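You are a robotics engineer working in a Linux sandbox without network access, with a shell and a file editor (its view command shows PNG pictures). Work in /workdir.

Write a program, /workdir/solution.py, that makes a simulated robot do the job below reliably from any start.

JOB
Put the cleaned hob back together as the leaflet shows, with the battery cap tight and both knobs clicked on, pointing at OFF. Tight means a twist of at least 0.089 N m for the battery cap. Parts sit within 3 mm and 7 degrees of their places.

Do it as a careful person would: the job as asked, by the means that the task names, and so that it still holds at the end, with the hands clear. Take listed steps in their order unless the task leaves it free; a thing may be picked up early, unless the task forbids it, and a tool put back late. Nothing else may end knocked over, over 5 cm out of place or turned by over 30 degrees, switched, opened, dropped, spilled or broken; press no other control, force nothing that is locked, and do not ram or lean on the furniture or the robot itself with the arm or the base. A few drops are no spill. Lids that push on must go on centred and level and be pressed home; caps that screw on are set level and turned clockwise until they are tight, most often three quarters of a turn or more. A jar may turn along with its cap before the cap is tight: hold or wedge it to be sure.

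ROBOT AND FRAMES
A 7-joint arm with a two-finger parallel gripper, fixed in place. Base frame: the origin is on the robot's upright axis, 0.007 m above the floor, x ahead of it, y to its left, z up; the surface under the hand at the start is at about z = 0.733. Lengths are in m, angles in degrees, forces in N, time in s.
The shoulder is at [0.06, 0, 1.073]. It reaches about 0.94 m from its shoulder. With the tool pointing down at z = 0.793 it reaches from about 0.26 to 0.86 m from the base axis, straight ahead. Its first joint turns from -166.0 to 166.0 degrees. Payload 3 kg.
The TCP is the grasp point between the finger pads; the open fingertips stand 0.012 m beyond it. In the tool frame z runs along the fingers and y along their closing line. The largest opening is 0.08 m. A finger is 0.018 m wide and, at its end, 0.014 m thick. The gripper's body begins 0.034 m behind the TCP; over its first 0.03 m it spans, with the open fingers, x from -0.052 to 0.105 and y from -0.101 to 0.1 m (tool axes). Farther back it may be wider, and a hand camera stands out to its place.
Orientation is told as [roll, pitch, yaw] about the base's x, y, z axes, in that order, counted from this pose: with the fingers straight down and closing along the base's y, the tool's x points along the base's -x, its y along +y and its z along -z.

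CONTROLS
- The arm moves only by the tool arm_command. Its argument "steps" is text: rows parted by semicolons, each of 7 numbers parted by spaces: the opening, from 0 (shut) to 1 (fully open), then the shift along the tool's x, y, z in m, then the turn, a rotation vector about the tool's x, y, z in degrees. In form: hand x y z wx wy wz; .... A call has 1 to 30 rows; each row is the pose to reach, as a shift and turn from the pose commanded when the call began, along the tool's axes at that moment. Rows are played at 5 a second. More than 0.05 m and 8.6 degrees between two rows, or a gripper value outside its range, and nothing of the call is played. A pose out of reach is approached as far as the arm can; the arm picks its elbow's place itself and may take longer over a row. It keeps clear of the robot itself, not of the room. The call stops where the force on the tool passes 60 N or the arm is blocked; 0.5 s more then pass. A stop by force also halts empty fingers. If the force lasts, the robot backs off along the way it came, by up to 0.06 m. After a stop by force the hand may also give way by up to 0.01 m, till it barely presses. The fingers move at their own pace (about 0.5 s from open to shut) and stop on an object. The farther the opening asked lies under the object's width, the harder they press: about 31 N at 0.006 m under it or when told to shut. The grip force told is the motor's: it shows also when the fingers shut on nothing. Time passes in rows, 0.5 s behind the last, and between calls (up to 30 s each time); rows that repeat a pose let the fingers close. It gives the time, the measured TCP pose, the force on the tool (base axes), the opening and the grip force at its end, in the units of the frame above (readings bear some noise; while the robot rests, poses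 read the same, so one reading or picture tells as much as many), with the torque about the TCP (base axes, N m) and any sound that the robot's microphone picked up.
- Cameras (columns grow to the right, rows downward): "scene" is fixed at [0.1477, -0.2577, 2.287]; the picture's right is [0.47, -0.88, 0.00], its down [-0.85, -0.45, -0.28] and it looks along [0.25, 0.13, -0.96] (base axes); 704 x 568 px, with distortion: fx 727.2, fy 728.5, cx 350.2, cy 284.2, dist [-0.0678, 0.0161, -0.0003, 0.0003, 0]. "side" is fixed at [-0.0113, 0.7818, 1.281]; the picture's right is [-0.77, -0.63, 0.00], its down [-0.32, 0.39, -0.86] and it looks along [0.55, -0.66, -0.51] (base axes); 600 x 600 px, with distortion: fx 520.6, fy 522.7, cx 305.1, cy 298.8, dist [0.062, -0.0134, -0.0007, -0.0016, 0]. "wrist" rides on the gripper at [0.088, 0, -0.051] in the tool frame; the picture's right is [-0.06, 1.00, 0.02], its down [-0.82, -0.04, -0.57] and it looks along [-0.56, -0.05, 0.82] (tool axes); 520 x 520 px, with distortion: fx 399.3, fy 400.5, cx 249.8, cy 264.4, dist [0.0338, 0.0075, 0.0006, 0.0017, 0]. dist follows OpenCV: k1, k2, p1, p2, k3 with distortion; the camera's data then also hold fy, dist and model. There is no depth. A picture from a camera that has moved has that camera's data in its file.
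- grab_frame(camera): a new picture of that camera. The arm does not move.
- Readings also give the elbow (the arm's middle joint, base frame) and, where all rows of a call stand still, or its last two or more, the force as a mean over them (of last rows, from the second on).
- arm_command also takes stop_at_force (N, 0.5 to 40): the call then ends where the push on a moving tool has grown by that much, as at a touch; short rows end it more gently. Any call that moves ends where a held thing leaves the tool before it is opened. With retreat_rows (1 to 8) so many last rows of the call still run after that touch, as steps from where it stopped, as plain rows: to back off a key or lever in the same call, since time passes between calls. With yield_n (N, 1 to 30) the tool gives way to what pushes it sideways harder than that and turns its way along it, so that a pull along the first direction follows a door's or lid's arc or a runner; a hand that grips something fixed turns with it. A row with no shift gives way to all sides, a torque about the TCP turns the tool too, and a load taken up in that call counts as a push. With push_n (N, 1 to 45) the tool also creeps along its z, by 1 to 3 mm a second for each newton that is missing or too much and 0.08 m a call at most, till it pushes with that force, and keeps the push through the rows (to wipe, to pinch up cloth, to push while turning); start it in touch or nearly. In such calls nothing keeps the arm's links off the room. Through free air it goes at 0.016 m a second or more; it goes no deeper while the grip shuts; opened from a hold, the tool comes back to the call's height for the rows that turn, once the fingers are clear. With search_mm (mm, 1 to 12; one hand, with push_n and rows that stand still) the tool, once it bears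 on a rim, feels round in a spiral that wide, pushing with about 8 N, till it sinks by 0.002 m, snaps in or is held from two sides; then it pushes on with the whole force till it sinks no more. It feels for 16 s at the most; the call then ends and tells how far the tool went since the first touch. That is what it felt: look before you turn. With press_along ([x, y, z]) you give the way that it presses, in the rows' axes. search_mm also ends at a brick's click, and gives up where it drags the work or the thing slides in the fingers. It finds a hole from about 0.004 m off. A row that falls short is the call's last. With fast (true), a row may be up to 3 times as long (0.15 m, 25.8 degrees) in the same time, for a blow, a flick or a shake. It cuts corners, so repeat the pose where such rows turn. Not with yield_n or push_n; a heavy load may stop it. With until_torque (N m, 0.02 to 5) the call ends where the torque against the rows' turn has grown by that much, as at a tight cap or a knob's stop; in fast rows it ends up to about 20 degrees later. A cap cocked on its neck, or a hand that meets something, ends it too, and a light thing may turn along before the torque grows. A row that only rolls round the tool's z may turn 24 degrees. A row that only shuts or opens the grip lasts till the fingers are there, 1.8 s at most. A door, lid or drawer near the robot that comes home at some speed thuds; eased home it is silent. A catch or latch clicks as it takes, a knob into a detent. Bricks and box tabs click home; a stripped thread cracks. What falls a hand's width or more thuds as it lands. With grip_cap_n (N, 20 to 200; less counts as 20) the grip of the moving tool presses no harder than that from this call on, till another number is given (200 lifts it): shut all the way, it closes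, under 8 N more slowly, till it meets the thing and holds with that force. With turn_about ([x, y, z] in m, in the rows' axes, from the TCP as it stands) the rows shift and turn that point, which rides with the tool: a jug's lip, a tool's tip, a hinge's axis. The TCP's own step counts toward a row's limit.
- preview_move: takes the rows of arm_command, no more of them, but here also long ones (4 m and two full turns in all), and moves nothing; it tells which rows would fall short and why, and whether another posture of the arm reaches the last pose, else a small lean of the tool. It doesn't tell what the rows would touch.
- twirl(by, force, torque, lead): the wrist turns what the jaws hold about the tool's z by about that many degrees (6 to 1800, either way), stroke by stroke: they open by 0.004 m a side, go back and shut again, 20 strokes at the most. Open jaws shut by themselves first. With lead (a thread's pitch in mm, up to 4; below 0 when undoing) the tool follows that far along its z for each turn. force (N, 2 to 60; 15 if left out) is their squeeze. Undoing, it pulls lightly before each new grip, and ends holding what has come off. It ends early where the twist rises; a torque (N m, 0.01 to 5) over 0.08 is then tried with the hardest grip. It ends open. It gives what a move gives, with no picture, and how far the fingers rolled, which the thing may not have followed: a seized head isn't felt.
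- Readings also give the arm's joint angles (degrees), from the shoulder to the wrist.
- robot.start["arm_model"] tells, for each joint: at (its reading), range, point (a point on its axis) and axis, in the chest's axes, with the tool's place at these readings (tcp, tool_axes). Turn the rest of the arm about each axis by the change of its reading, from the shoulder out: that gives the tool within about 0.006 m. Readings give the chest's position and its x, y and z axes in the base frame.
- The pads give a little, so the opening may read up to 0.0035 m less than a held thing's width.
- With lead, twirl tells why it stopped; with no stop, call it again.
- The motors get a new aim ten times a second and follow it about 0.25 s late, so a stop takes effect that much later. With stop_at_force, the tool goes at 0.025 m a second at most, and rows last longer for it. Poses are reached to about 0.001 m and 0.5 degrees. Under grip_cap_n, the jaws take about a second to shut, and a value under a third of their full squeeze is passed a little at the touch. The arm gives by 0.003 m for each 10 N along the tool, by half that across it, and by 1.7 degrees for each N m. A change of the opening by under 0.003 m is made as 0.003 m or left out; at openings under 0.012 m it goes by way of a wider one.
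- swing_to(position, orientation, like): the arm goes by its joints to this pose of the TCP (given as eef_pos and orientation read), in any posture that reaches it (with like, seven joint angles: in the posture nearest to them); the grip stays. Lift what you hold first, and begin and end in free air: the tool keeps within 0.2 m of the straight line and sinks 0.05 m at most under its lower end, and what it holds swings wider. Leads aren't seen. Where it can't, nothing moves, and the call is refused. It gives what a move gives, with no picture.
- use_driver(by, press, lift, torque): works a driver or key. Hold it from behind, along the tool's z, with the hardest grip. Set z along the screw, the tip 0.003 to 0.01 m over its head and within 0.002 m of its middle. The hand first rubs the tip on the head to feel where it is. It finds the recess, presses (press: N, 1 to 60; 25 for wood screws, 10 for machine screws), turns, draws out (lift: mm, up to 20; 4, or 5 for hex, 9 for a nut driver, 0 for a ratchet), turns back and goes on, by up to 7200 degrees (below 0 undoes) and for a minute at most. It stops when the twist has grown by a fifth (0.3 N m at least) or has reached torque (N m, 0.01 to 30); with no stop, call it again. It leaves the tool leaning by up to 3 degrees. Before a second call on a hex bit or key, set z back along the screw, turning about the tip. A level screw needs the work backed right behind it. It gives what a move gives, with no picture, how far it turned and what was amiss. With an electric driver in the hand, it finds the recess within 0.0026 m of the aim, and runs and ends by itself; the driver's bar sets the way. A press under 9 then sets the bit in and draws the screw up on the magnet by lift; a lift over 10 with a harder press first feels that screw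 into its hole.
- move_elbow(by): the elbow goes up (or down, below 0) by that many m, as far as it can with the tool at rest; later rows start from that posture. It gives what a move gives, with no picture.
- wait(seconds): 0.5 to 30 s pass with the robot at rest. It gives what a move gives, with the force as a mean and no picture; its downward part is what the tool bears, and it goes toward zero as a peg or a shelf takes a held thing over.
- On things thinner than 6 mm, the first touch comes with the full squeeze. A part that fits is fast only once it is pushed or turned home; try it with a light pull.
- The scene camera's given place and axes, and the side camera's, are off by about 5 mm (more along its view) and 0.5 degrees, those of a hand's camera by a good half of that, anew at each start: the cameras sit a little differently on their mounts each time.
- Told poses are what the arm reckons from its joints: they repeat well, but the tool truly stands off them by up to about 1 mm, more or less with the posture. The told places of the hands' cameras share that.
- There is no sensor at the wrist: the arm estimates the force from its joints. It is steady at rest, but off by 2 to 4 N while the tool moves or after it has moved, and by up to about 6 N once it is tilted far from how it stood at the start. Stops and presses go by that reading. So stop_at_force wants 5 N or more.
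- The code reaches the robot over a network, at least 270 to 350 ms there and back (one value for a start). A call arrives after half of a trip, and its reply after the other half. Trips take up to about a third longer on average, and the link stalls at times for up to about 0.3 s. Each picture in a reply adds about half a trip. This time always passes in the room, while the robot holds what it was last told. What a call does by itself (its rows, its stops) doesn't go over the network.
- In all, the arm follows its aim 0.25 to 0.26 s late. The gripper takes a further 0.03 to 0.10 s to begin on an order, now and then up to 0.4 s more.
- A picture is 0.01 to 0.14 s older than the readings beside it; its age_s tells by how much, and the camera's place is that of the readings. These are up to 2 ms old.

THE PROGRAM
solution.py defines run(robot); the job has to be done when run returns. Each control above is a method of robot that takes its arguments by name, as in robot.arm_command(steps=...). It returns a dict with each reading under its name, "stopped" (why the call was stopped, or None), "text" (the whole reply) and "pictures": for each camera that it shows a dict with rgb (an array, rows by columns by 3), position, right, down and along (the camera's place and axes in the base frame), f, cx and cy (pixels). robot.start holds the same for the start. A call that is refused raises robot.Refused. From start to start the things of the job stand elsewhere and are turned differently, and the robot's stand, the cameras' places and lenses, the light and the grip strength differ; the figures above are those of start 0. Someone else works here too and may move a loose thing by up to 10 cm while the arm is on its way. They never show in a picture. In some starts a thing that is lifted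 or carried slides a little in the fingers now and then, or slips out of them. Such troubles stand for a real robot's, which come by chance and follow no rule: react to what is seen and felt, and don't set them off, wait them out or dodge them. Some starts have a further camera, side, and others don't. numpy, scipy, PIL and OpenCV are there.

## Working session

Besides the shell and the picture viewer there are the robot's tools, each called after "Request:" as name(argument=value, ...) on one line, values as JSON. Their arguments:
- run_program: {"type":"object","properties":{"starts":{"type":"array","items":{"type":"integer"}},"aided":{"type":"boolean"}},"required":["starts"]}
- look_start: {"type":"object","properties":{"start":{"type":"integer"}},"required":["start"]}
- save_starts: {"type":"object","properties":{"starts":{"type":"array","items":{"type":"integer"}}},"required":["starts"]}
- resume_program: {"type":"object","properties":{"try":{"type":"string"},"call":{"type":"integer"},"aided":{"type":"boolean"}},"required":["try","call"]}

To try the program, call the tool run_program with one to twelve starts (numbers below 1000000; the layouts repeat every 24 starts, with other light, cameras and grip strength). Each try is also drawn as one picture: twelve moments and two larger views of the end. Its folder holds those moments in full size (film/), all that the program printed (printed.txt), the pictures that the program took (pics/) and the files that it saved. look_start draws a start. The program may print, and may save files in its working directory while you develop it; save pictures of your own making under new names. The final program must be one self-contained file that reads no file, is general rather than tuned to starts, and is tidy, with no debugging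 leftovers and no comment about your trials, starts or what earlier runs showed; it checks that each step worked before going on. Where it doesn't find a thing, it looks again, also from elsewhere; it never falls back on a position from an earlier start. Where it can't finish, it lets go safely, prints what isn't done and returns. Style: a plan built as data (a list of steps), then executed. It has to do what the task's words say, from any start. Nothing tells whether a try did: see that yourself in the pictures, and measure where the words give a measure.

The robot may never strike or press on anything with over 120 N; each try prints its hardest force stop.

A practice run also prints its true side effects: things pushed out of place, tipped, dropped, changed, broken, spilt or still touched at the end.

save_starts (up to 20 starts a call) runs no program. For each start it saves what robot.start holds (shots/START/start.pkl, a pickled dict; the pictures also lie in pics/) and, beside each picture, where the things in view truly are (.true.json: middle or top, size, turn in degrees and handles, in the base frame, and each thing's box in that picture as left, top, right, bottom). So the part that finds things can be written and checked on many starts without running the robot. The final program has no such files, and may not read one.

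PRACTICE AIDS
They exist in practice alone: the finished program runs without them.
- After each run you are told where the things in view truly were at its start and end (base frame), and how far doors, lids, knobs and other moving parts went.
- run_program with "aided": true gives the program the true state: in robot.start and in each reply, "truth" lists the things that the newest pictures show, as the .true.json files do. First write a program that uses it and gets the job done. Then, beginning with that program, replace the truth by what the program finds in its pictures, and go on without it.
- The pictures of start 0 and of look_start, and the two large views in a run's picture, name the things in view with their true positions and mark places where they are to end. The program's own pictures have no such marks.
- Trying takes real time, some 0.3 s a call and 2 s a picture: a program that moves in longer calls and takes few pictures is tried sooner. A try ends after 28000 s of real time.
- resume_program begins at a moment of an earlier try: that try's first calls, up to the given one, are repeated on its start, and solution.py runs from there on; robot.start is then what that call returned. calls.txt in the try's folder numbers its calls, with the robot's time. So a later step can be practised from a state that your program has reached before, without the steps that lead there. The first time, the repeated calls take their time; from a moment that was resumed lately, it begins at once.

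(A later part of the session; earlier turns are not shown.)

```bash
cd /workdir && cat src/find.py src/room.py src/scene.py
```

```text
# ---------------------------------------------------------------- finding the parts

def usual_colour(views, pose, scale, points, solids=()):
    """The median colour of a shape's points, where they are in sight."""
    seen = []
    for view in views:
        pixels = view.project(pose(points * scale))
        shown = view.shows(pixels) & ~hidden(solids, pose.inverse()(view.pose.p) / scale, points, far=0.998)
        seen.extend(view.colours(pixels)[shown])
    return np.median(seen, axis=0) + 6 if len(seen) > 2 else None


def showing(views, point):
    """The views that show a point, nearest first."""
    return sorted((view for view in views if view.shows(view.project(point))),
                  key=lambda view: np.linalg.norm(view.pose.p - point))


def turned_to_mark(views, kind, pose, scale):
    """The pose turned about the part's axis till its mark, if it has one, lies where the views show it."""
    if not kind.mark:
        return pose
    points, sign = kind.mark
    turns = turn("z", np.arange(0, 360, 3))
    places = pose(np.einsum("aij,nj->ani", turns, points) * scale)
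    score = np.zeros(len(turns))
    for view in views:
        if pose.inverse()(view.pose.p)[2] > kind.height * scale:
            pixels = view.project(places)
            blue = np.log(view.colours(pixels)[..., 2] + 10)
            score += sign * ((blue - np.median(blue)) * view.shows(pixels)).mean(1)
    return pose @ Pose(R=turns[score.argmax()])


def paints_match(views, kind, pose, scale, white, ground):
    """Tells for each of a part's colours whether the views show it."""
    for paint, points in kind.paints:
        colour = usual_colour(views, pose, scale, points, kind.solids)
        if colour is None or ground is None:
            yield False
            continue
        red, green, blue = np.log(colour / white)
        tone = np.array([red - green, blue - green, np.log(colour[1] / ground[1])])
        yield (tone > PAINTS[paint][0]).all() and (tone < PAINTS[paint][1]).all()


class Finder:
    """Finds parts that stand upright on a level patch, in a set of views."""

    def __init__(self, views, low, high, floor, scale, white):
        self.views, self.floor, self.scale, self.white = views, floor, scale, white
        self.grid = Grid(low, high, 1.5 * scale)
        self.fields = {}

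    def field(self, height):
        """The edges that the views agree on at a height in mm over the floor."""
        if height not in self.fields:
            total, count = np.zeros(self.grid.shape, np.complex64), np.full(self.grid.shape, 0.5, np.float32)
            for view in self.views:
                window, image, shown = self.grid.picture(view, self.floor + height * self.scale)
                total[window] += grain(image) * shown
                count[window] += shown
            self.fields[height] = total / count
        return self.fields[height]

    def match(self, height, points, normals, blur):
        """How well the edges follow an outline, for each place of its middle."""
        half = int(np.abs(points[:, :2]).max() / 1.5) + 6
        kernel = np.zeros((2 * half + 1,) * 2, np.complex64)
        columns, rows = np.rint(points[:, :2] / 1.5).astype(int).T + half
        np.add.at(kernel, (rows, columns), (normals[:, :2] @ [1, 1j]) ** 2 / len(points))
        return sum(cv2.filter2D(part(self.field(height)), -1, cv2.GaussianBlur(part(kernel), (0, 0), blur))
                   for part in (np.real, np.imag))

    def candidates(self, kind):
        if kind.rims:
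            yaws = [0]
            scores = [sum(self.match(z, circle(r, 0, 200), circle(1, 0, 200), 0.5) for r, z in kind.rims)]
        else:
            yaws = range(0, kind.period, 3)
            points, normals = outline(kind.solids, 1e4 * UP + 1)
            frame = points[:, 2] < kind.middle[2] + 2
            scores = [self.match(23, points[frame] @ turn("z", -yaw), normals[frame] @ turn("z", -yaw), 1.5) for yaw in yaws]
        best = np.argmax(scores, axis=0)
        return [level([*self.grid.xy[cell], self.floor], yaws[best[cell]])
                for cell in zip(*peaks(np.max(scores, axis=0), 0.05, 15, 25 if kind.paints else 5))]

    def find(self, kind):
        """The fits of all parts of this kind, best first."""
        found = []
        for pose in self.candidates(kind):
            views = showing(self.views, pose.p)[:4]
            pose = turned_to_mark(views, kind, pose, self.scale)
            ground = usual_colour(views, pose, self.scale, circle(kind.radius + 12, 0), kind.solids)
            if all(paints_match(views, kind, pose, self.scale, self.white, ground)):
                result = best_fit(views, kind.layers, pose, self.scale, [2, 2, 0, 0, 0, 5 * bool(kind.period)], 6)
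                if result.support > 0.56:
                    found.append(result)
        found.sort(key=lambda result: -result.support)
        return [a for k, a in enumerate(found) if all(apart(a.pose.p, b.pose.p) > 0.02 for b in found[:k])]


def askew_candidates(views, kind, centre, heights, scale):
    """Poses in any attitude, near a point, whose outline follows the views' edges; best first."""
    half = (kind.radius + 90) * scale
    grid = Grid(centre - half, centre + half * 0.999, half / 72)
    cells = np.dstack([grid.xy, np.zeros(grid.shape)])
    spectra = fft.fft2(np.array([[grain(view.colours(pixels)) * view.shows(pixels) for view in views
                                  for pixels in [view.project(cells + z * UP)]] for z in heights], np.complex64))
    spectra *= np.exp(-(4 * np.hypot(*np.meshgrid(*map(fft.fftfreq, grid.shape)))) ** 2)
    found = []
    for axes in kind.attitudes():
        pose = Pose(centre, axes) @ Pose(-kind.middle * scale)
        kernels = np.zeros(spectra.shape[1:], np.complex64)
        for view, kernel in zip(views, kernels):
            _, pixels, normals = traced(view, kind.layers[:1], pose, scale)
            points, beside = (view.on_level(pixels + k * normals[:, ::-1] * [1, -1], centre[2]) for k in (0, 1))
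            np.add.at(kernel, grid.index(points), -(unit(beside - points) @ [1, 1j, 0]) ** 2 / max(len(points), 1))
        score = fft.fftshift(fft.ifft2(np.einsum("zvij,vij->zij", spectra, fft.fft2(kernels).conj())).real, (1, 2))
        for row, column in zip(*peaks(score.max(0), 0, 11, 4)):
            middle = [*grid.xy[row, column], heights[score[:, row, column].argmax()]]
            found.append((score[:, row, column].max(), pose.shifted(middle - centre)))
    return [pose for _, pose in sorted(found, key=lambda pair: -pair[0])]


def find_askew(views, kind, centre, heights, scale, white, taken):
    """The best fit of a part that lies anyhow near a point, but not at one of the taken places."""
    likely = (pose for pose in askew_candidates(views, kind, centre, heights, scale)
              if all(np.linalg.norm(pose.p - place) > 0.02 for place in taken)
              and next(paints_match(views, kind, pose, scale, white, 0.8 * white), True))
    results = []
    for pose in itertools.islice(likely, 12):
        pose = fit(views, kind.layers[:1], pose, scale, [4, 4, 4, 10, 10, 10]).pose
        results.append(fit(views, kind.layers, turned_to_mark(views, kind, pose, scale), scale, [3, 3, 3, 6, 6, 6]))
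    return max(results, key=lambda result: result.support, default=None)
# ---------------------------------------------------------------- keeping clear

TABLE_AREA = (-0.2, -0.95), (1.15, 1.0)
MARGIN_COSTS = {0: 1000, 2: 40, 4: 20, 8: 8, 14: 3}
HAND_SKIN = skin(HAND, 0.008)
FOREARM_SKIN = skin([box((-0.15, 0.04), (-0.11, 0.11), (-0.06, -0.06))], 0.012)


def raised_points(views, floor):
    """Points on whatever stands over the floor: where the views agree on a pattern at one height."""
    grid = Grid(*TABLE_AREA, 0.0025)
    best, sharp, heights = np.zeros((3, *grid.shape), np.float32)
    for z in floor + np.arange(0, 0.3, 0.004):
        total = np.zeros((*grid.shape, 3), np.float32)
        own, count = np.zeros((2, *grid.shape), np.float32)
        for view in views:
            window, image, shown = grid.picture(view, z)
            logs = np.log(image + 12)
            pattern = logs - cv2.blur(logs, (5, 5))
            shown = cv2.erode(shown.astype(np.uint8), np.ones((7, 7)))
            pattern *= (shown / np.sqrt(cv2.blur(squared(pattern), (7, 7)) + 0.06 ** 2))[..., None]
            total[window] += pattern
            own[window] += squared(pattern)
            count[window] += shown
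        agreement = (squared(total) - own) / (np.maximum(count * (count - 1), 6) + 1)
        wide = cv2.blur(agreement, (7, 7))
        better = wide > best
        best[better], sharp[better], heights[better] = wide[better], cv2.blur(agreement, (3, 3))[better], z
    keep = (best > 0.35) & (sharp > 0.55) & (heights > floor + 0.02)
    keep &= ndimage.uniform_filter(keep.astype(float), 25) > 0.09
    return np.c_[grid.xy[keep], heights[keep]]


def leaflet_points(points, floor):
    """The board that leans back from the robot, made whole, since its blank margins show no pattern."""
    points = points[squared(points[:, :2] - SHOULDER[:2]) < 0.96 ** 2]
    if len(points) < 300:
        return points
    a, b, c = np.random.default_rng(0).choice(points, (3, 4000))
    normals = unit(np.cross(b - a, c - a))
    leaning = (np.abs(np.abs(normals[:, 2]) - 0.5) < 0.2) & ((a * normals)[:, :2].sum(1) * normals[:, 2] < 0)
    on = points[max((np.abs((points - p) @ n) < 0.005 for p, n in zip(a[leaning], normals[leaning])),
                    key=np.count_nonzero, default=[])]
    if len(on) < 300:
        return points
    for _ in range(3):
        middle = on.mean(0)
        normal = np.linalg.svd(on - middle, full_matrices=False)[2][2]
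        along = unit(np.cross(UP, normal))
        on = on[np.argsort(on @ along)]
        stretch = np.cumsum(np.diff(on @ along, prepend=-9) > 0.012)
        on = on[stretch == np.bincount(stretch).argmax()]
    rise = np.cross(normal, along)
    left, right = (on[[0, -1]] - middle) @ along
    board = box(np.arange(left - 0.006, right + 0.006, 0.0014), np.arange(0, 0.3, 0.002) + floor - middle[2], (0,))
    return middle + board @ np.array([along, rise / rise[2], normal])


class Room:
    """The heights of all that stands on the table, for keeping the arm clear of it."""

    grid = Grid(*TABLE_AREA, 0.002)

    def __init__(self, heights):
        self.widened = {}
        for margin in MARGIN_COSTS:
            disc = cv2.getStructuringElement(cv2.MORPH_ELLIPSE, (margin + 1,) * 2)
            self.widened[margin] = cv2.dilate(heights, disc)

    @classmethod
    def stamp(cls, heights, solids, pose, scale, radius):
        """Raises the heights to the tops of the solids."""
        rows, columns = cls.grid.index(pose.p + np.array([[-1], [1]]) * (radius * scale + 0.004))
        window = np.s_[rows[0]:rows[1], columns[0]:columns[1]]
        xy = cls.grid.xy[window].reshape(-1, 2)
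        feet = level(pose.p, pose.yaw).inverse()(np.c_[xy, np.full(len(xy), pose.p[2])]) / scale
        for solid in solids:
            under = hidden([solid], 1e5 * UP, feet).reshape(heights[window].shape)
            heights[window] = np.maximum(heights[window], under * (pose.p[2] + solid.z[1] * scale))

    def overlap(self, points, margin):
        """How far the points would have to rise to pass all things at a margin in mm."""
        return (self.widened[margin][self.grid.index(points)] - points[:, 2]).max()

    @staticmethod
    def body(tool):
        return np.vstack([tool(HAND_SKIN), level(wrist(tool), azimuth(wrist(tool)))(FOREARM_SKIN)])

    def cost(self, tool, finger_skin):
        """How awkward a tool pose is: 1000 or more where it can't be taken."""
        off_middle = abs(twist(tool) - TWIST_MIDDLE)
        if slack(tool) < 0 or off_middle > TWIST_RANGE:
            return 1000
        tips, body = tool(finger_skin), self.body(tool)
        cost = off_middle / 100 + 60 * max(1 - slack(tool) / 0.015, 0) ** 2
        for margin, weight in MARGIN_COSTS.items():
            cost += weight * sum([self.overlap(tips, margin) > 0, self.overlap(body, margin) > -margin / 1000])
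        return cost

    def route(self, start, goal, gap, load=None):
        """Poses that lead up, over and down to the goal. A load (points in the tool frame) is kept over bare ground."""
        carried = np.vstack(fingers(gap) + ([] if load is None else [load]))
        ends = np.array([[azimuth(t.p), apart(t.p, SHOULDER), t.p[2], *unfold(t)[3:]] for t in (start, goal)])
        detours = [np.minimum(ends, [np.inf, limit, *[np.inf] * 4]) for limit in (1.0, 0.72, 0.62, 0.5)]
        if load is not None:
            for radius, first, last in itertools.product(np.arange(0.3, 0.73, 0.06), (0, 0.3), (0.5, 0.8, 1)):
                detours.append(ends[0] + np.outer([first, last], ends[1] - ends[0]))
                detours[-1][:, 1] = radius
        routes = []
        for detour in detours:
            stops = [ends[0], *detour, ends[1]]
            way = [row for a, b in zip(stops, stops[1:]) for row in np.linspace(
                a, b, int(np.ceil((np.abs(b - a) / [2.5, 0.02, 1, 5, 5, 6]).max())) + 1)[1:]]
            poses = [start] + [fold(np.r_[around(*row[:3]), row[3:]]) for row in way]
            height = 0.015 + max(t.p[2] + self.overlap(np.vstack([t(carried), self.body(t)]), 14) for t in poses)
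            poses = [t.at_height(max(height, t.p[2])) for t in poses]
            short = min(slack(start), slack(goal), 0.01) - min(map(slack, poses))
            cost = height + 100 * max(short, 0) + 0.001 * len(poses)
            if load is not None:
                cost += 0.005 * sum(np.ptp(self.widened[4][self.grid.index(t(load))]) > 0.008 for t in poses)
            routes.append((cost, poses + [goal]))
        return min(routes, key=lambda route: route[0])[1]
# ---------------------------------------------------------------- what the robot knows

FREE_HEIGHT = 1.11
HOB_LOOKS = ((0, 25, 0.28), (-80, 12, 0.25), (0, -12, 0.24), (85, 12, 0.25), (170, 20, 0.25))
WITH_MOUNT = [15, 15, 15, 0, 0, 3, 4, 4, 4, 6, 0.5, 0.5, 0.5]


class Setback(Exception):
    """Something didn't go as it should."""


@dataclasses.dataclass(eq=False)
class Part:
    kind: Kind
    pose: Pose
    seat: Pose = None       # its place in the hob's frame, once it is there
    misses: list = dataclasses.field(default_factory=list)      # tool poses at which taking it failed


class Scene:
    """Looks with the wrist camera, and keeps where the hob, the parts and all else are."""

    def __init__(self, arm, kinds):
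        self.arm, self.wanted = arm, collections.Counter(kinds)
        self.mount, self.parts, self.last_seen = Pose(), [], {}
        self.hob, self.hob_lost = None, False
        self.camera = arm.pose.inverse() @ self.look().told

    def look(self):
        view = View(self.arm.call("grab_frame", camera="wrist")["pictures"]["wrist"], self.mount)
        return view.behind(*map(self.arm.pose, fingers(self.arm.opening)))

    def station(self, point, axes, distance=0.0):
        """The tool pose that has the camera look at a point from a distance."""
        return Pose(point - axes @ self.camera([0, 0, distance]), axes)

    def near_stations(self, shift=0):
        return [self.station(around(a, 0.36, 1.22), facing(a, 24)) for a in np.linspace(-50, 85, 6) + shift]

    def far_stations(self, shift=0):
        return [self.station(around(a, 0.77, 1.22), facing(a + 180, 38))
                for a in azimuth(self.hob.p) + np.linspace(-60, 60, 13) + shift]

    def rise(self):
        """Takes the hand straight up into free air, drawing it in where it reaches far."""
        here = self.arm.aim
        if here.p[2] < FREE_HEIGHT - 0.005:
            inner = Pose(around(azimuth(here.p), min(apart(here.p, SHOULDER), 0.62), FREE_HEIGHT), here.R)
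            self.arm.move(here.at_height(max(here.p[2], 0.95)), inner)

    def tour(self, stations):
        """Pictures from tool poses that lie high over everything."""
        self.arm.gap = FULL_GAP
        self.rise()
        views = []
        for station in stations:
            self.arm.swing(station)
            views.append(self.look())
        return views

    def locate_hob(self, shift=0):
        """Finds the hob and calibrates the camera on it; gives the views from afar."""
        views = self.tour(self.near_stations(shift))
        rough = find_hob(views) or (self.hob and (self.hob, self.scale))
        if not rough:
            raise Setback("the hob is not in sight")
        close, middle = [], rough[0].p
        self.arm.swing(Pose(middle, facing(azimuth(middle))).at_height(FREE_HEIGHT))
        for turned, pitch, distance in HOB_LOOKS:
            self.arm.move(self.station(middle, facing(azimuth(middle) + turned, pitch), distance))
            close.append(self.look())
        found = fit(close, [self.bare_marks()], *rough, WITH_MOUNT, search=25, mount=self.mount)
        found = fit(close + views, [self.bare_marks()], found.pose, found.scale, WITH_MOUNT, mount=found.mount)
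        if found.support < 0.7:
            raise Setback("the hob can't be made out")
        self.hob, self.scale, self.mount, self.hob_lost = found.pose, found.scale, found.mount, False
        self.plate, self.table = (self.hob.p[2] + z * self.scale for z in BODY.z[::-1])
        self.white = usual_colour(close, self.hob, self.scale, box(range(-200, 201, 50), (-130, -70, 0, 90), (0,)))
        return views

    def survey(self, shift):
        """Finds the hob, the parts and what else stands about."""
        views = self.locate_hob(shift) + self.tour(self.far_stations(shift))
        self.add_upright(views, *TABLE_AREA, self.table)
        self.map_the_rest(self.around_hob(views))

    def around_hob(self, views):
        return [view.behind(self.hob(box(*BODY.corners.T) * self.scale)) for view in views]

    def map_the_rest(self, views):
        points = raised_points(views, self.table)
        for part in self.parts:
            points = points[squared(points[:, :2] - part.pose.p[:2]) > ((part.kind.radius + 15) * self.scale) ** 2]
        points = np.vstack([points, leaflet_points(points, self.table)])
        self.heights = np.full(Room.grid.shape, self.table, np.float32)
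        np.maximum.at(self.heights, Room.grid.index(points), points[:, 2])
        self.heights = cv2.morphologyEx(self.heights, cv2.MORPH_CLOSE, np.ones((7, 7)))

    def room(self, without=None):
        heights = self.heights.copy()
        Room.stamp(heights, HOB_SOLIDS, self.hob, self.scale, 265)
        for part in self.parts:
            if part is not without:
                Room.stamp(heights, part.kind.solids, self.hob @ part.seat if part.seat else part.pose,
                           self.scale, part.kind.radius)
        return Room(heights)

    def missing(self):
        return self.wanted - collections.Counter(part.kind for part in self.parts)

    def loose(self, kind):
        return [part for part in self.parts if part.kind is kind and not part.seat]

    def add_upright(self, views, low, high, floor):
        """Takes note of the missing parts that the views show standing at this height."""
        views = self.around_hob(views) if floor < self.plate else views
        finder = Finder(views, low, high, floor, self.scale, self.white)
        found = [(result, kind) for kind in self.missing() for result in finder.find(kind)]
        for result, kind in sorted(found, key=lambda pair: -pair[0].support):
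            if self.missing()[kind] and all(apart(part.pose.p, result.pose.p) > 0.015 for part in self.parts):
                self.parts.append(Part(kind, result.pose))

    def find_fallen(self, views, kind, near):
        """The pose of a part that lies anyhow near a point, if the views show one."""
        taken = [part.pose.p for part in self.parts if part.kind is kind or not part.seat]
        heights = np.arange(self.table, self.plate + 0.06, 0.004)
        found = find_askew(views, kind, np.r_[near[:2], self.plate], heights, self.scale, self.white, taken)
        return found.pose if found and found.support > 0.56 else None

    def look_around(self, point):
        """Pictures of a spot from four sides, as near as the arm gets."""
        room, point = self.room(), np.r_[point[:2], self.plate - 0.02]
        stations = [self.station(point, facing(azimuth(point) + turned, pitch), distance) for distance in (0.28, 0.38)
                    for pitch in (12, 25, 52) for turned in range(-90, 181, 30)]
        stations = [tool for tool in stations if room.cost(tool, np.vstack(fingers(FULL_GAP))) < 3]
        eyes = np.array([(tool @ self.camera).p for tool in stations]).reshape(-1, 3) - point
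        wanted = circle(0.11, 0.26, 4) @ turn("z", -azimuth(point))
        chosen = {stations[squared(eyes - eye).argmin()] for eye in wanted if stations}
        views = []
        for station in sorted(chosen, key=twist):
            if views:
                self.arm.move(*room.route(self.arm.aim, station, FULL_GAP))
            else:
                self.approach(station)
            views.append(self.look())
        return views

    def approach(self, goal):
        """Takes the empty hand through free air to a pose; tells whether it arrived."""
        self.arm.gap = FULL_GAP
        self.rise()
        self.arm.swing(Pose(around(azimuth(goal.p), np.clip(apart(goal.p, SHOULDER), 0.45, 0.62), FREE_HEIGHT), goal.R))
        return self.arm.move(*self.room().route(self.arm.aim, goal, FULL_GAP))

    def search_near(self, kind, point):
        """Looks for a missing part around a point; tells whether it was found."""
        views, count = self.look_around(point), self.missing()[kind]
        pose = views and self.find_fallen(views, kind, point)
        if pose:
            self.parts.append(Part(kind, self.settled(pose)))
        for floor in (self.table, self.plate):
            self.add_upright(views, point - 0.2, point + 0.2, floor)
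        return self.missing()[kind] < count

    def search_all(self, kind, shift):
        """Looks for a missing part all over the table, first where it was last seen."""
        views = self.tour(self.near_stations(shift) + self.far_stations(shift)[::-1])
        self.add_upright(views, *TABLE_AREA, self.table)
        patches = self.hob(box(np.arange(-0.72, 0.73, 0.12), np.arange(-0.12, 0.49, 0.12), (0,)))
        for patch in sorted(patches, key=lambda patch: apart(patch, self.last_seen.get(kind, self.hob.p))):
            near = showing(views, patch)[:4]
            if not self.missing()[kind]:
                return
            pose = len(near) > 1 and self.find_fallen(near, kind, patch)
            if pose and self.search_near(kind, pose(kind.middle * self.scale)):
                return

    def lose(self, part, near):
        self.parts.remove(part)
        self.last_seen[part.kind] = near
        self.search_near(part.kind, near)

    def settled(self, pose):
        """The pose made level, if it stands on the table or the plate."""
        for floor in (self.table, self.plate):
            if pose.tilt < 5 and abs(pose.p[2] - floor) < 0.0025:
                return level([*pose.p[:2], floor], pose.yaw)
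        return pose

    def measure(self, part, views, spread, search=0):
        """Corrects a part's pose by the views; tells whether it is there."""
        spread = [*spread[:5], spread[5] * bool(part.kind.period)]
        best = best_fit(views, part.kind.layers, part.pose, self.scale, spread, search)
        if best.support > 0.45:
            part.pose = best.pose
        return best.support > 0.45

    def bare_marks(self):
        return [mark for mark in HOB_MARKS
                if all(apart(mark.at * self.scale, part.seat.p) > 0.005 for part in self.parts if part.seat)]

    def track_hob(self, views):
        """Follows the hob, which stands loose."""
        found = fit(views, [self.bare_marks()], self.hob.at_height(self.plate), self.scale, [1.5, 1.5, 0.7, 0, 0, 0.3])
        if found.points > 60 and found.support > 0.55:
            self.hob = found.pose
        elif found.points > 120 and found.support < 0.35:
            self.hob_lost = True
            raise Setback("the hob has moved")
```

```bash
cd /workdir && cat src/dbg.py src/res.py src/x1.py build.sh lg.sh ca.sh ed.py dev.py; ls; ls runs 2>/dev/null | tail -20
```

```text
import time as _time, pickle as _pk
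np.set_printoptions(precision=1, suppress=True, linewidth=200)
_L = {'f': None, 'n': 0, 'depth': 0}
def _log(*a):
    if _L['f'] is None: _L['f'] = open('log.txt', 'w')
    print(f"[{_L['n']}]", *a, file=_L['f'], flush=True)
def _rel(a, b):
    d = a.inverse() @ b
    return f"{d.p*1e3} {Rotation.from_matrix(d.R).as_rotvec(degrees=True)}"
_call = Arm.call
def _c(self, control, **k):
    _L['n'] += 1
    r = _call(self, control, **k)
    t = r['text']
    extra = [l for l in t.split('\n') if not re.match(r'(t|eef_pos|orientation|contact_force|moment|opening|grasp_force|joint angles|elbow|chest \w+|joints allow.*|mean.*|stops so far):|taken', l)]
    if control != 'grab_frame':
        _log('   .', control, {a: b for a, b in k.items() if a not in ('steps', 'position', 'orientation', 'like')} or '', r['t'], r['eef_pos'], r['orientation'], 'F', r['contact_force'], 'M', r['moment'][2], 'o', r['opening'], 'J', [round(x) for x in r['joint angles']])
    if extra: _log('  !', [e[:70] for e in extra])
    return r
Arm.call = _c
_fit = fit
def fit(views, layers, pose, scale, spread, search=0, mount=None):
    r = _fit(views, layers, pose, scale, spread, search, mount)
    if _L['depth']: _log('  fit', _L['depth'], len(views), 'search', search, 'd', (r.pose.p - pose.p) * 1e3, Rotation.from_matrix(r.pose.R @ pose.R.T).as_rotvec(degrees=True), 'sup %.2f n %d' % (r.support, r.points))
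    return r
def _wrap(cls, name, after=None, fits=False):
    f = getattr(cls, name)
    def g(self, *a, **k):
        old = _L['depth']; _L['depth'] = name if fits else 0; t = _time.process_time()
        try:
            r = f(self, *a, **k)
        except Setback as e:
            if not getattr(e, 'seen', 0): _log('SETBACK in', name, e); e.seen = 1
            raise
        finally:
            _L['depth'] = old
        if after: after(self, r, _time.process_time() - t, *a)
        return r
    setattr(cls, name, g)
_wrap(Scene, 'measure', fits=True); _wrap(Scene, 'track_hob', fits=True); _wrap(Grip, 'follow', fits=True)
_fo = Grip.follow
def _f2(self, view):
    h = self.held; r = _fo(self, view)
    _log('HELD', self.kind.name, (self.held.p - h.p) * 1e3, Rotation.from_matrix(self.held.R @ h.R.T).as_rotvec(degrees=True)); return r
Grip.follow = _f2
def _sv(s, r, t, *a):
    _log('SURVEY', s.hob.p * 1e3, round(s.hob.yaw, 2), round(s.scale * 1e3, 4), s.mount.p * 1e3, 'missing', [k.name for k in s.missing()], 'cpu %.0f' % t)
    _pk.dump(dict(hob=(s.hob.p, s.hob.R), scale=s.scale, mount=(s.mount.p, s.mount.R), camera=(s.camera.p, s.camera.R), white=s.white, plate=s.plate, table=s.table, heights=s.heights.astype(np.float16) * 0 + (s.heights - s.table).astype(np.float16), parts=[(p.kind.name, p.pose.p, p.pose.R) for p in s.parts]), open('survey.pkl', 'wb'))
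_wrap(Scene, 'survey', _sv)
for _n in ('search_near', 'search_all'):
    _wrap(Scene, _n, lambda s, r, t, k, *a, _n=_n: _log('SEARCH', _n, k.name, [((p.pose.p * 1e3).round().tolist(), round(p.pose.tilt)) for p in s.loose(k)], 'cpu %.0f' % t))
_fa = find_askew
def find_askew(views, kind, centre, *a):
    r = _fa(views, kind, centre, *a)
    _log('  askew', len(views), centre * 1e3, r and (r.pose.p * 1e3, round(r.pose.tilt), round(r.support, 2))); return r
def _ch(f, w, t, part, *a):
    a, b = part.pose @ w.grasp, f.scene.hob @ w.place @ w.grasp
    _log('WAY', part.kind.name, part.pose.p * 1e3, 'cost %.0f width %.0f lean %.0f twist %.0f->%.0f slack %.0f cpu %.1f' % (w.cost, w.hold.width, 180 - a.tilt, twist(a), twist(b), slack(a) * 1e3, t), w.place.p / f.scene.scale)
_wrap(Fitter, 'choose', _ch)
_wrap(Fitter, 'inspect', lambda f, r, t, part, place: _log('INSPECT', part.kind.name, bool(r), _rel(f.scene.hob @ Pose(place.p), part.pose @ Pose(R=place.R.T))))
for _n in ('pinch', 'carry', 'seat', 'tighten', 'press'): _wrap(Fitter, _n)
def restore(robot, name, done):
    S = _pk.load(open(f'/workdir/runs/{name}/survey.pkl', 'rb'))
    f = Fitter(robot, [step.kind for step in PLAN if step.action == "seat"]); s = f.scene
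    s.hob, s.mount, s.camera = (Pose(*S[k]) for k in ('hob', 'mount', 'camera'))
    s.scale, s.white, s.plate, s.table = (S[k] for k in ('scale', 'white', 'plate', 'table'))
    s.heights = S['heights'].astype(np.float32) + np.float32(s.table)
    K = {k.name: k for k in s.wanted}
    s.parts = [Part(K[n], Pose(p, R)) for n, p, R in S['parts']]
    for step in PLAN[:done]:
        if step.action == 'seat':
            seat = Pose(np.array([*step.at, step.height]) * s.scale)
            part = min((p for p in s.parts if p.kind is step.kind and not p.seat), key=lambda p: apart(p.pose.p, (s.hob @ seat).p))
            part.seat, part.pose = seat, s.hob @ seat
            f.stacks[step.at].append(part)
    return f
def run(robot):
    f = restore(robot, '016_start120', 16); s, arm = f.scene, f.arm
    part = f.stacks[RIGHT_SPINDLE][-1]
    f.inspect(part, part.seat.at_height(2 * s.scale))
    for hold, yaw in ((Hold(10.5, 17), 90), (Hold(33, 10), 180)):
        grasp = hold.tool(s.scale, yaw, 0)
        f.pinch(part, hold, grasp)
        for k in range(3):
            arm.play([Pose(arm.aim.p, turn('z', 2.2) @ arm.aim.R)] * 2)
        s.look()
        f.let_go()
        f.inspect(part, part.seat.at_height(2 * s.scale))
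    for a in (0, 45, 90):
        f.scene.rise()
        st = s.station(part.pose.p + 0.01 * UP, facing(s.hob.yaw + 90 + a, -22), 0.16)
        f.go(st.at_height(1.0), st); s.look()
#!/bin/bash
cd /workdir
python3 - "$@" <<'PY'
import sys
names=['geo','arm','hobmodel','parts','fit','find','room','scene','job']+sys.argv[1:]
open('solution.py','w').write(open('src/head.py').read().rstrip()+'\n\n'+'\n\n\n'.join(open(f'src/{n}.py').read().strip('\n') for n in names)+'\n')
PY
python3 -c "import solution" && wc -l solution.py
#!/bin/bash
# lg.sh runprefix [pattern]
for d in /workdir/runs/$1*; do echo "== $d"; grep -E "${2:-SURVEY|WAY|HELD|INSPECT|SETBACK|SEARCH|!}" $d/log.txt | cut -c1-${W:-140}; done
#!/bin/bash
python3 - "$@" <<'P'
import sys,re,glob
d=glob.glob('/workdir/runs/'+sys.argv[1])[0]; a=list(map(int,sys.argv[2:]))
for l in open(d+'/log.txt'):
    n=int(l[1:l.index(']')])
    if any(a[i]<=n<=a[i+1] for i in range(0,len(a),2)) and not re.search(r"\['stops so far[^']*'\]|track_hob",l):
        l=re.sub(r' J \[.*','',l.rstrip()).replace('arm_command','').replace(',','').replace("'",'').replace('stop_at_force','saf'); print(re.sub(' +',' ',l)[:130])
P
def sub(p,*pairs):
    p='/workdir/src/'+p+'.py'; s=open(p).read()
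    for a,b in pairs:
        assert a in s,(p,a)
        s=s.replace(a,b)
    open(p,'w').write(s)
def span(p,a,b,new):
    p='/workdir/src/'+p+'.py'; s=open(p).read(); i=s.index(a); j=s.index(b,i) if b else len(s)
    open(p,'w').write(s[:i]+new+s[j:])
import copy, dataclasses, itertools, json, glob, cv2, numpy as np, pickle
from scipy.spatial.transform import Rotation
from scipy.optimize import least_squares
from scipy.spatial import cKDTree
exec(open('/workdir/src/geo.py').read())
np.set_printoptions(precision=4,suppress=True,linewidth=200)
from mont import mont
def loadpic(f):
    d=json.load(open(f[:-4]+'.json')); d['rgb']=cv2.imread(f)[:,:,::-1].copy(); return d
def wrist(run): return sorted(glob.glob(f'/workdir/runs/{run}*/pics/*wrist.png'))
def fingers0(v):
    cv2.fillPoly(v.free,[np.array([[0,465],[55,370],[140,370],[140,455],[60,520],[0,520]]),np.array([[520,420],[495,362],[415,362],[415,450],[520,520]])],0)
    return v
def samples(v,pose,s,layers):
    eye=pose.inverse()(v.pose.p)/s
    Ps=[];Ns=[]
    for i,L in enumerate(layers):
        P,N=outline(L,eye)
        others=[x for j,M in enumerate(layers) if j!=i for x in M]
        k=~hidden(others,eye,P+0.1*N,0.995)
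        Ps.append(P[k]);Ns.append(N[k])
    P=np.vstack(Ps);N=np.vstack(Ns)
    uv=v.project(pose(P*s)); n=unit(v.project(pose((P+0.1*N)*s))-uv)
    k=v.shows(uv)
    return uv[k],n[k]
def draw(v,uv,e=None,z=3,crop=True):
    im=cv2.resize(v.rgb[:,:,::-1].astype(np.uint8),None,fx=z,fy=z,interpolation=cv2.INTER_CUBIC)
    for p in uv: cv2.circle(im,tuple(np.rint(((p+.5)*z-.5)*16).astype(int)),14,(0,255,0),-1,cv2.LINE_AA,4)
    if e is not None:
        for p in e: cv2.circle(im,tuple(np.rint(((p+.5)*z-.5)*16).astype(int)),10,(0,0,255),-1,cv2.LINE_AA,4)
    if crop and len(uv):
        c=(uv.min(0)+uv.max(0))/2*z; h=(uv.max(0)-uv.min(0)).max()/2*z+30
        im=cv2.getRectSubPix(im,(int(2*h),int(2*h)),tuple(np.rint(c)))
    return im
def measure(views,model,x0,free,reaches=(8,5,3,2,2),prior={}):
    """model(x,i,v)-> pose,s,layers (may set v.pose)"""
    x=dict(x0)
    for reach in reaches:
        E=[]
        for i,v in enumerate(views):
            uv,n=samples(v,*model(x,i,v))
            if len(uv)==0: E.append((uv,np.zeros(0),n)); continue
            o,c=v.find_edges(uv,n,reach); k=c>12
            E.append((uv[k]+o[k,None]*n[k],np.minimum(c[k]/50,1),n[k]))
        def res(z):
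            y=dict(x); y.update({k:x[k]+zz-10 for k,zz in zip(free,z)}); r=[]
            for i,(v,(e,w,en)) in enumerate(zip(views,E)):
                if len(e)==0: continue
                uv,n=samples(v,*model(y,i,v)); _,j=cKDTree(np.c_[uv,n*10]).query(np.c_[e,en*10])
                r.append(((e-uv[j])*n[j]).sum(1)*w)
            r.append([(y[k]-x0[k])/prior.get(k,30) for k in free])
            return np.concatenate(r)
        o=least_squares(res,np.full(len(free),10.),loss='cauchy',f_scale=reach/5,diff_step=1e-5,max_nfev=6)
        x.update({k:x[k]+zz-10 for k,zz in zip(free,o.x)})
    print('mad',np.median(abs(o.fun)),{k:round(float(x[k]),2) for k in free})
    return x
def truth(i):
    th={}
    for f in glob.glob(f'/workdir/shots/{i}/pics/000_*.true.json'):
        for t in json.load(open(f))['things']: th[(t['name'],tuple(t['centre']))]=t
    return list(th.values())
def start(i): return pickle.load(open(f'/workdir/shots/{i}/start.pkl','rb'))
import collections, time, re, os
from scipy import ndimage, fft
for _f in ('arm','hobmodel','parts','fit','find'): exec(open(f'/workdir/src/{_f}.py').read())
def tru(i):
    return truth(i%24)
def finger_mask(v,cam,gap):
    for s in (-1,1):
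        for c in ([(x,s*(gap/2+y),z) for x in(-9,9) for y in(0,13.5) for z in(-7,11.5)],[(x,s*(gap/2+y),z) for x in(-10,10) for y,z in((6,-6),(15,-6),(15,-22),(27,-22))],[(x,s*(gap/2+y),z) for x in(-11,11) for y in(0,27) for z in(-24,-36)]):
            h=cv2.convexHull(np.rint(v.project(np.array(c)/1e3,cam)).astype(np.int32)); cv2.fillConvexPoly(v.free,h,0); cv2.polylines(v.free,[h],True,0,9)
def survey(d):
    hp,hR,s,mp,mR,cp,cR=pickle.load(open(d+'/cal.pkl','rb'))
    V=[View(loadpic(f),Pose(mp,mR)) for f in sorted(glob.glob(d+'/pics/*wrist.png'))]
    for v in V: finger_mask(v,Pose(cp,cR)@Pose(mp,mR),80)
    return V,Pose(hp,hR),s,int(d.split('start')[1])
exec(open('/workdir/src/room.py').read())
def survey2(d):
    i=int(d.split('start')[1]); fs=sorted(glob.glob(d+'/pics/*wrist.png')); V=[View(loadpic(f)) for f in fs]; st=start(i%24)
    cam=Pose(st['eef_pos'],turn('xyz',st['orientation'])@DOWN).inverse()@V[0].told
    V=[v.behind(*map(v.told@cam.inverse(),fingers(.08))) for v in V]
    pose,s=find_hob(V[2:8])
    r=fit(V[8:13],[HOB_MARKS],pose,s,[15,15,15,0,0,3,4,4,4,6,.5,.5,.5],search=25,mount=Pose())
    r=fit(V[2:26],[HOB_MARKS],r.pose,r.scale,[15,15,15,0,0,3,4,4,4,6,.5,.5,.5],mount=r.mount); print(r.support)
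    return V[2:26],r.pose,r.scale,i
KINDS=[v for v in list(globals().values()) if isinstance(v,Kind)]
class Run:
    def __init__(s,name):
        s.d=glob.glob(f'/workdir/runs/{name}')[0]; S=pickle.load(open(s.d+'/survey.pkl','rb')); s.S=S
        s.hob,s.mount,s.camera,s.scale=Pose(*S['hob']),Pose(*S['mount']),Pose(*S['camera']),S['scale']
        n=[int(l.split()[0]) for l in open(s.d+'/calls.txt') if 'grab_frame' in l]
        s.files=dict(zip(n,sorted(glob.glob(s.d+'/pics/*wrist.png'),key=lambda f:int(f.split('/')[-1].split('_')[0]))[1:]))
        s.open={int(m[0]):float(m[1]) for m in re.findall(r'\[(\d+)\]    \..* o ([\d.-]+) J',open(s.d+'/log.txt').read())}
    def view(s,n):
        v=View(loadpic(s.files[n]),s.mount); v.tool=v.told@s.camera.inverse(); v.gap=s.open[max(k for k in s.open if k<n)]
        return v.behind(*map(v.tool,fingers(v.gap)))
build.sh
ca.sh
dev.py
ed.py
hobfit.pkl
lg.sh
m1.py
m2.py
m3.py
mont.py
pics
runs
shots
solution.py
src
start0
t.py
t2.py
t3.py
t4.py
t5.py
t6.py
t7.py
t8.py
t9.py
tab.py
tab2.py
v
011_start11
011_start13
011_start2
011_start20
011_start21
011_start22
011_start7
012_start19
012_start20
012_start8
013_start19
014_start19
015_start0
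016_start120
016_start121
017_start120
018_start121
018_start122
018_start123
018_start124
```

```bash
cd /workdir && for s in 121 124; do grep -n -B14 "INSPECT battery " runs/018_start$s/log.txt | cut -c1-170 | head -24; done; ./lg.sh 018_start122 "INSPECT"
```

```text
325-[260]    . arm_command  554.0 [0.3252, 0.122, 0.9318] [-0.1, 0.1, 67.3] F [-0.4, 0.2, -1.6] M 0.23 o 0.0202 J [-5, -39, 38, 172, 33, 45, -65]
326-[261]    . arm_command  555.7 [0.3253, 0.122, 0.9318] [-0.1, 0.2, 67.3] F [-0.4, 0.3, -1.5] M 0.23 o 0.0799 J [-5, -39, 38, 172, 33, 45, -65]
327-[263]    . arm_command  562.7 [0.322, 0.1113, 0.9157] [0.1, 0.0, 142.4] F [0.0, 2.6, 0.4] M 0.12 o 0.0799 J [76, -60, -68, 170, -63, 64, -76]
328-[264]   fit track_hob 2 search 0 d [ 0.2  0.3 -0.2] [ 0.   0.  -0.1] sup 0.94 n 593
329-[264]   fit measure 2 search 0 d [ 0.7 -0.6 -0.5] [-0.6 -0.7  0. ] sup 0.44 n 188
330-[264]   fit measure 2 search 20 d [ 0.5 -0.4 -0.5] [-0.4 -0.4 -0. ] sup 0.43 n 187
331-[265]    . arm_command  565.8 [0.3212, 0.1112, 1.1101] [0.0, 0.0, 142.3] F [-1.9, -0.1, -2.3] M 0.16 o 0.0799 J [79, -70, -39, 153, -36, 92, -80]
332-[266]    . swing_to  570.7 [0.4572, 0.2116, 1.1097] [0.0, 12.2, -65.4] F [0.4, -0.6, -0.7] M 0.14 o 0.0799 J [20, -18, 4, 133, 14, 66, 83]
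333-[267]    . arm_command  573.8 [0.3323, 0.145, 0.9904] [-0.1, 11.8, -65.4] F [1.0, 0.7, -1.2] M 0.02 o 0.0799 J [20, -38, 3, 166, 17, 53, 77]
334-[269]    . arm_command  578.9 [0.3028, 0.128, 0.9902] [-0.4, 11.9, 24.6] F [0.0, -0.6, 0.5] M 0.15 o 0.0799 J [34, -38, -6, 164, -4, 65, 6]
335-[271]    . arm_command  583.9 [0.3185, 0.0983, 0.99] [0.0, 12.1, 114.7] F [-1.8, -0.1, -0.9] M 0.1 o 0.0799 J [45, -48, -20, 170, -31, 61, -66]
336-[273]    . arm_command  588.7 [0.3492, 0.1148, 0.9899] [0.1, 11.8, -155.4] F [-0.9, 0.5, 0.8] M 0.1 o 0.0799 J [59, -58, -46, 171, -50, 54, -149]
337-[274]   askew 4 [325.6 121.8 815.7] (array([239.7, 117.3, 779.4]), 92, 0.45)
338-[274] SEARCH search_near battery [] cpu 5
339:[274] INSPECT battery False [ 0.5 -0.2  0.5] [0.  0.  0.1]
483-[383]    . arm_command  811.7 [0.3475, 0.0856, 0.8964] [-0.1, 0.1, -13.3] F [-0.1, -0.7, 0.4] M -0.01 o 0.0796 J [-17, -29, 44, 172, 36, 36, 6]
484-[384]   fit track_hob 2 search 0 d [0.1 0.1 0. ] [0. 0. 0.] sup 0.93 n 886
485-[384]   fit measure 2 search 0 d [-1.4 -0.5 -0.3] [-0.4  1.5  0. ] sup 0.43 n 187
486-[384]   fit measure 2 search 20 d [ 2.7  1.7 -6.4] [-2.2 -1.3 -0. ] sup 0.44 n 186
487-[385]    . arm_command  815.4 [0.3473, 0.0848, 1.1104] [-0.1, 0.0, -13.3] F [0.1, 1.3, -2.7] M -0.06 o 0.0796 J [-4, -50, 17, 154, 14, 76, 16]
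488-[386]    . swing_to  817.8 [0.5083, -0.0407, 1.1101] [-0.1, 52.2, -73.7] F [-1.4, 0.5, -0.9] M -0.17 o 0.0796 J [-20, 0, -2, 118, 38, 99, 44]
489-[387]    . arm_command  820.7 [0.3848, -0.0303, 0.9385] [0.1, 52.1, -73.5] F [-1.2, 0.6, -0.2] M -0.21 o 0.0796 J [-21, -3, -4, 148, 37, 79, 26]
490-[389]    . arm_command  826.4 [0.3588, 0.0479, 0.965] [11.3, 15.8, -12.6] F [-0.4, 0.4, -2.0] M -0.06 o 0.0796 J [-8, -28, 10, 162, 22, 61, 1]
491-[390]    . arm_command  829.7 [0.338, 0.0832, 0.9779] [0.0, 11.9, 16.7] F [-1.0, 0.8, -1.0] M -0.12 o 0.0796 J [-1, -34, 19, 162, 11, 63, -9]
492-[392]    . arm_command  833.0 [0.4646, 0.1202, 0.9381] [-0.2, 51.9, 16.5] F [-2.0, 0.2, -1.4] M -0.13 o 0.0796 J [-4, 23, 22, 111, -5, 99, 6]
493-[394]    . arm_command  838.7 [0.3614, 0.1865, 0.9383] [-3.1, 39.8, 78.7] F [-0.5, 0.7, -1.6] M 0.05 o 0.0796 J [7, -3, 36, 143, -24, 73, -23]
494-[395]    . arm_command  841.5 [0.3154, 0.2016, 0.9391] [0.0, 52.1, 106.6] F [-0.5, 0.8, -2.8] M -0.08 o 0.0796 J [15, -5, 44, 148, -35, 77, -28]
495-[396]   askew 4 [349.9  85.9 796.7] (array([258.5, 190.8, 754.5]), 35, 0.29)
496-[396] SEARCH search_near battery [] cpu 5
497:[396] INSPECT battery False [ 0.  -0.1 -0.1] [ 0.  0. -0.]
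== /workdir/runs/018_start122
[131] INSPECT wide-holed drip bowl True [0.1 0.2 0.1] [ 0.   0.2 -0. ]
[159] INSPECT narrow-holed drip bowl True [ 0.6 -0.8  0.3] [-0.3  0.1 -0. ]
[184] INSPECT large burner head True [ 0.3 -0.1 -0.2] [ 0.   0.  -0.2]
[207] INSPECT large burner head True [-0.2 -0.4  0.4] [ 0.1  0.3 -0.1]
[229] INSPECT small burner head True [ 0.8  0.2 -0.2] [ 0.1 -0.4 -0.1]
[253] INSPECT large flame ring True [0.7 1.7 0.3] [ 0.5 -0.7  0. ]
[276] INSPECT small flame ring True [0.3 1.3 0.2] [ 0.1 -1.2  0.1]
[298] INSPECT large burner cap True [ 0.2  1.8 -0.1] [ 0.8 -0.3  0. ]
[321] INSPECT small burner cap True [ 1.3  1.8 -0.6] [ 0.9 -0.3 -0. ]
[344] INSPECT battery True [ 0.7 -0.2 -0.1] [-0.2 -1.3 -0. ]
[367] INSPECT battery cap True [-0.   0.1  0.1] [-0.   0.6 -0. ]
[386] INSPECT battery cap True [ 0.2  0.  -0.7] [ 0.1 -0.5 -0. ]
[409] INSPECT knob True [ 0.3  0.  -0.7] [0.4 0.3 1. ]
[433] INSPECT knob True [-0.1  0.1 -0.6] [0.4 0.2 0.7]
[464] INSPECT knob True [ 0.4  0.2 -0.5] [0.5 0.3 0.7]
[492] INSPECT knob True [ 0.2  0.1 -0.7] [0.4 0.3 0.9]
[607] INSPECT pan support True [-1.1  0.5  0.3] [-0.2  0.1  0. ]
[727] INSPECT pan support True [-1.   0.   0.2] [-0.2  0.2  0. ]
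```

```bash
cd /workdir && W=150 ./lg.sh 018_start124 "SURVEY|WAY|INSPECT|SETBACK|SEARCH|!" | head -70
```

```text
== /workdir/runs/018_start124
[52] SURVEY [449.9  89.2 796.7] -87.82 0.937 [1.2 0.9 1.6] missing [] cpu 27
[52] WAY wide-holed drip bowl [580.8 459.7 731.1] cost 0 width 4 lean 14 twist 43->49 slack 25 cpu 0.4 [-105.   40.    0.]
[66]   ! ['stopped in row 14: the force on the tool changed by as much as was ask']
[78] INSPECT wide-holed drip bowl True [-0.7  0.9  0.3] [-0.1 -0.4  0.1]
[78] WAY narrow-holed drip bowl [ 735.8 -225.1  731.1] cost 0 width 4 lean 14 twist 38->40 slack 15 cpu 0.4 [105.  40.   0.]
[87] SETBACK in pinch the fingers met something beside the narrow-holed drip bowl
[89] WAY narrow-holed drip bowl [ 735.9 -225.2  731.2] cost 0 width 4 lean 14 twist 18->47 slack 119 cpu 0.3 [105.  40.   0.]
[106] SEARCH search_near narrow-holed drip bowl [([720.0, -307.0, 731.0], 0)] cpu 7
[106] SETBACK in pinch the narrow-holed drip bowl is no longer where it was
[108] WAY narrow-holed drip bowl [ 720.1 -306.8  731.1] cost 0 width 4 lean 14 twist 42->47 slack 141 cpu 0.3 [105.  40.   0.]
[123]   ! ['stopped in row 17: the force on the tool changed by as much as was ask']
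[135] INSPECT narrow-holed drip bowl False [0.8 2.8 0.6] [-2.3  1.2  0. ]
[135] SETBACK in seat the narrow-holed drip bowl doesn't sit right
[137] WAY narrow-holed drip bowl [494.7  -8.6 797.3] cost 0 width 4 lean 11 twist 47->47 slack 117 cpu 0.4 [105.  40.   0.]
[146]   ! ['stopped in row 12: the force on the tool changed by as much as was ask']
[146] SETBACK in pinch the fingers met something beside the narrow-holed drip bowl
[148] WAY narrow-holed drip bowl [496.2  -8.  796.7] cost 0 width 4 lean 13 twist 15->47 slack 171 cpu 0.4 [105.  40.   0.]
[157]   ! ['stopped in row 15: the force on the tool changed by as much as was ask']
[157] SETBACK in pinch the fingers met something beside the narrow-holed drip bowl
[159] WAY narrow-holed drip bowl [495.8 -10.4 796.5] cost 1 width 4 lean 13 twist -15->47 slack 228 cpu 0.4 [105.  40.   0.]
[168]   ! ['stopped in row 14: the force on the tool changed by as much as was ask']
[168] SETBACK in pinch the fingers met something beside the narrow-holed drip bowl
[170] WAY narrow-holed drip bowl [494.3 -11.9 796.5] cost 0 width 4 lean 13 twist 82->47 slack 89 cpu 0.4 [105.  40.   0.]
[174] SETBACK in pinch the narrow-holed drip bowl has shifted
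[176] WAY narrow-holed drip bowl [493.7  -6.  796.1] cost 0 width 4 lean 14 twist 6->49 slack 206 cpu 0.4 [105.  40.   0.]
[195] SEARCH search_near narrow-holed drip bowl [([491.0, -7.0, 797.0], 0)] cpu 7
[195] SETBACK in pinch the narrow-holed drip bowl is no longer where it was
[197] WAY large burner head [629.5 629.2 731.1] cost 31 width 77 lean 25 twist 172->98 slack 15 cpu 0.4 [-105.    40.     5.5]
[221] INSPECT large burner head True [ 0.3  0.1 -0.4] [ 0.4  0.1 -0.2]
[221] WAY small burner head [708.6 582.3 731.1] cost 38 width 61 lean 35 twist 181->13 slack 8 cpu 0.4 [105.   40.    5.5]
[247] INSPECT small burner head False [-0.4  0.6  0.4] [-0.7 -0.2  5. ]
[247] SETBACK in seat the small burner head doesn't sit right
[249] WAY small burner head [492.5  -7.5 802.3] cost 4 width 61 lean 1 twist -2->-7 slack 191 cpu 0.4 [105.   40.    5.5]
[264]   ! ['stopped in row 13: the force on the tool changed by as much as was ask']
[271] INSPECT small burner head True [0.2 0.5 0.1] [-0.8  0.2  0.3]
[271] WAY large flame ring [741.  403.1 731.1] cost 7 width 59 lean 5 twist 54->-27 slack 15 cpu 0.6 [-104.7   40.1   20. ]
[294] INSPECT large flame ring True [-0.8  0.8  0.4] [-0.1  0.4  0.1]
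[294] WAY small flame ring [649.8 118.4 731.1] cost 8 width 43 lean 0 twist 154->-12 slack 192 cpu 0.6 [105.1  40.4  20. ]
[310]   ! ['stopped in row 6: the force on the tool changed by as much as was aske']
[317] INSPECT small flame ring True [0.5 1.6 0. ] [-0.6  1.2  0.1]
[317] WAY large burner cap [639.7 -60.4 731.1] cost 15 width 59 lean 20 twist 26->43 slack 146 cpu 1.0 [-105.   40.   30.]
[332]   ! ['stopped in row 4: the force on the tool changed by as much as was aske']
[339] INSPECT large burner cap True [-1.4  1.1 -0.1] [ 0.4  0.7 -0. ]
[339] WAY small burner cap [ 620.4 -319.8  731.1] cost 0 width 43 lean 0 twist 45->48 slack 149 cpu 0.3 [105.  40.  30.]
[361] INSPECT small burner cap True [ 1.2  1.4 -0.2] [-0.8 -0.8 -0. ]
[361] WAY battery [ 482.3 -447.8  731.1] cost 0 width 14 lean 0 twist 17->45 slack 183 cpu 0.3 [   0. -108.  -12.]
[396] SEARCH search_near battery [] cpu 5
[396] INSPECT battery False [ 0.  -0.1 -0.1] [ 0.  0. -0.]
[396] SETBACK in seat the battery doesn't sit right
[448] SEARCH search_near battery [] cpu 3
[460] SEARCH search_near battery [] cpu 3
[473] SEARCH search_near battery [] cpu 3
[485] SEARCH search_near battery [] cpu 3
[498] SEARCH search_near battery [([434.0, 329.0, 731.0], 92)] cpu 5
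[498] SEARCH search_all battery [([434.0, 329.0, 731.0], 92)] cpu 67
[498] SETBACK in choose the hand can't get at the battery
[500] SETBACK in choose the hand can't get at the battery
[502] SETBACK in choose the hand can't get at the battery
[504] SETBACK in choose the hand can't get at the battery
[506] SETBACK in choose the hand can't get at the battery
[508] SETBACK in choose the hand can't get at the battery
[510] SETBACK in choose the hand can't get at the battery
[512] SETBACK in choose the hand can't get at the battery
[514] SETBACK in choose the hand can't get at the battery
```

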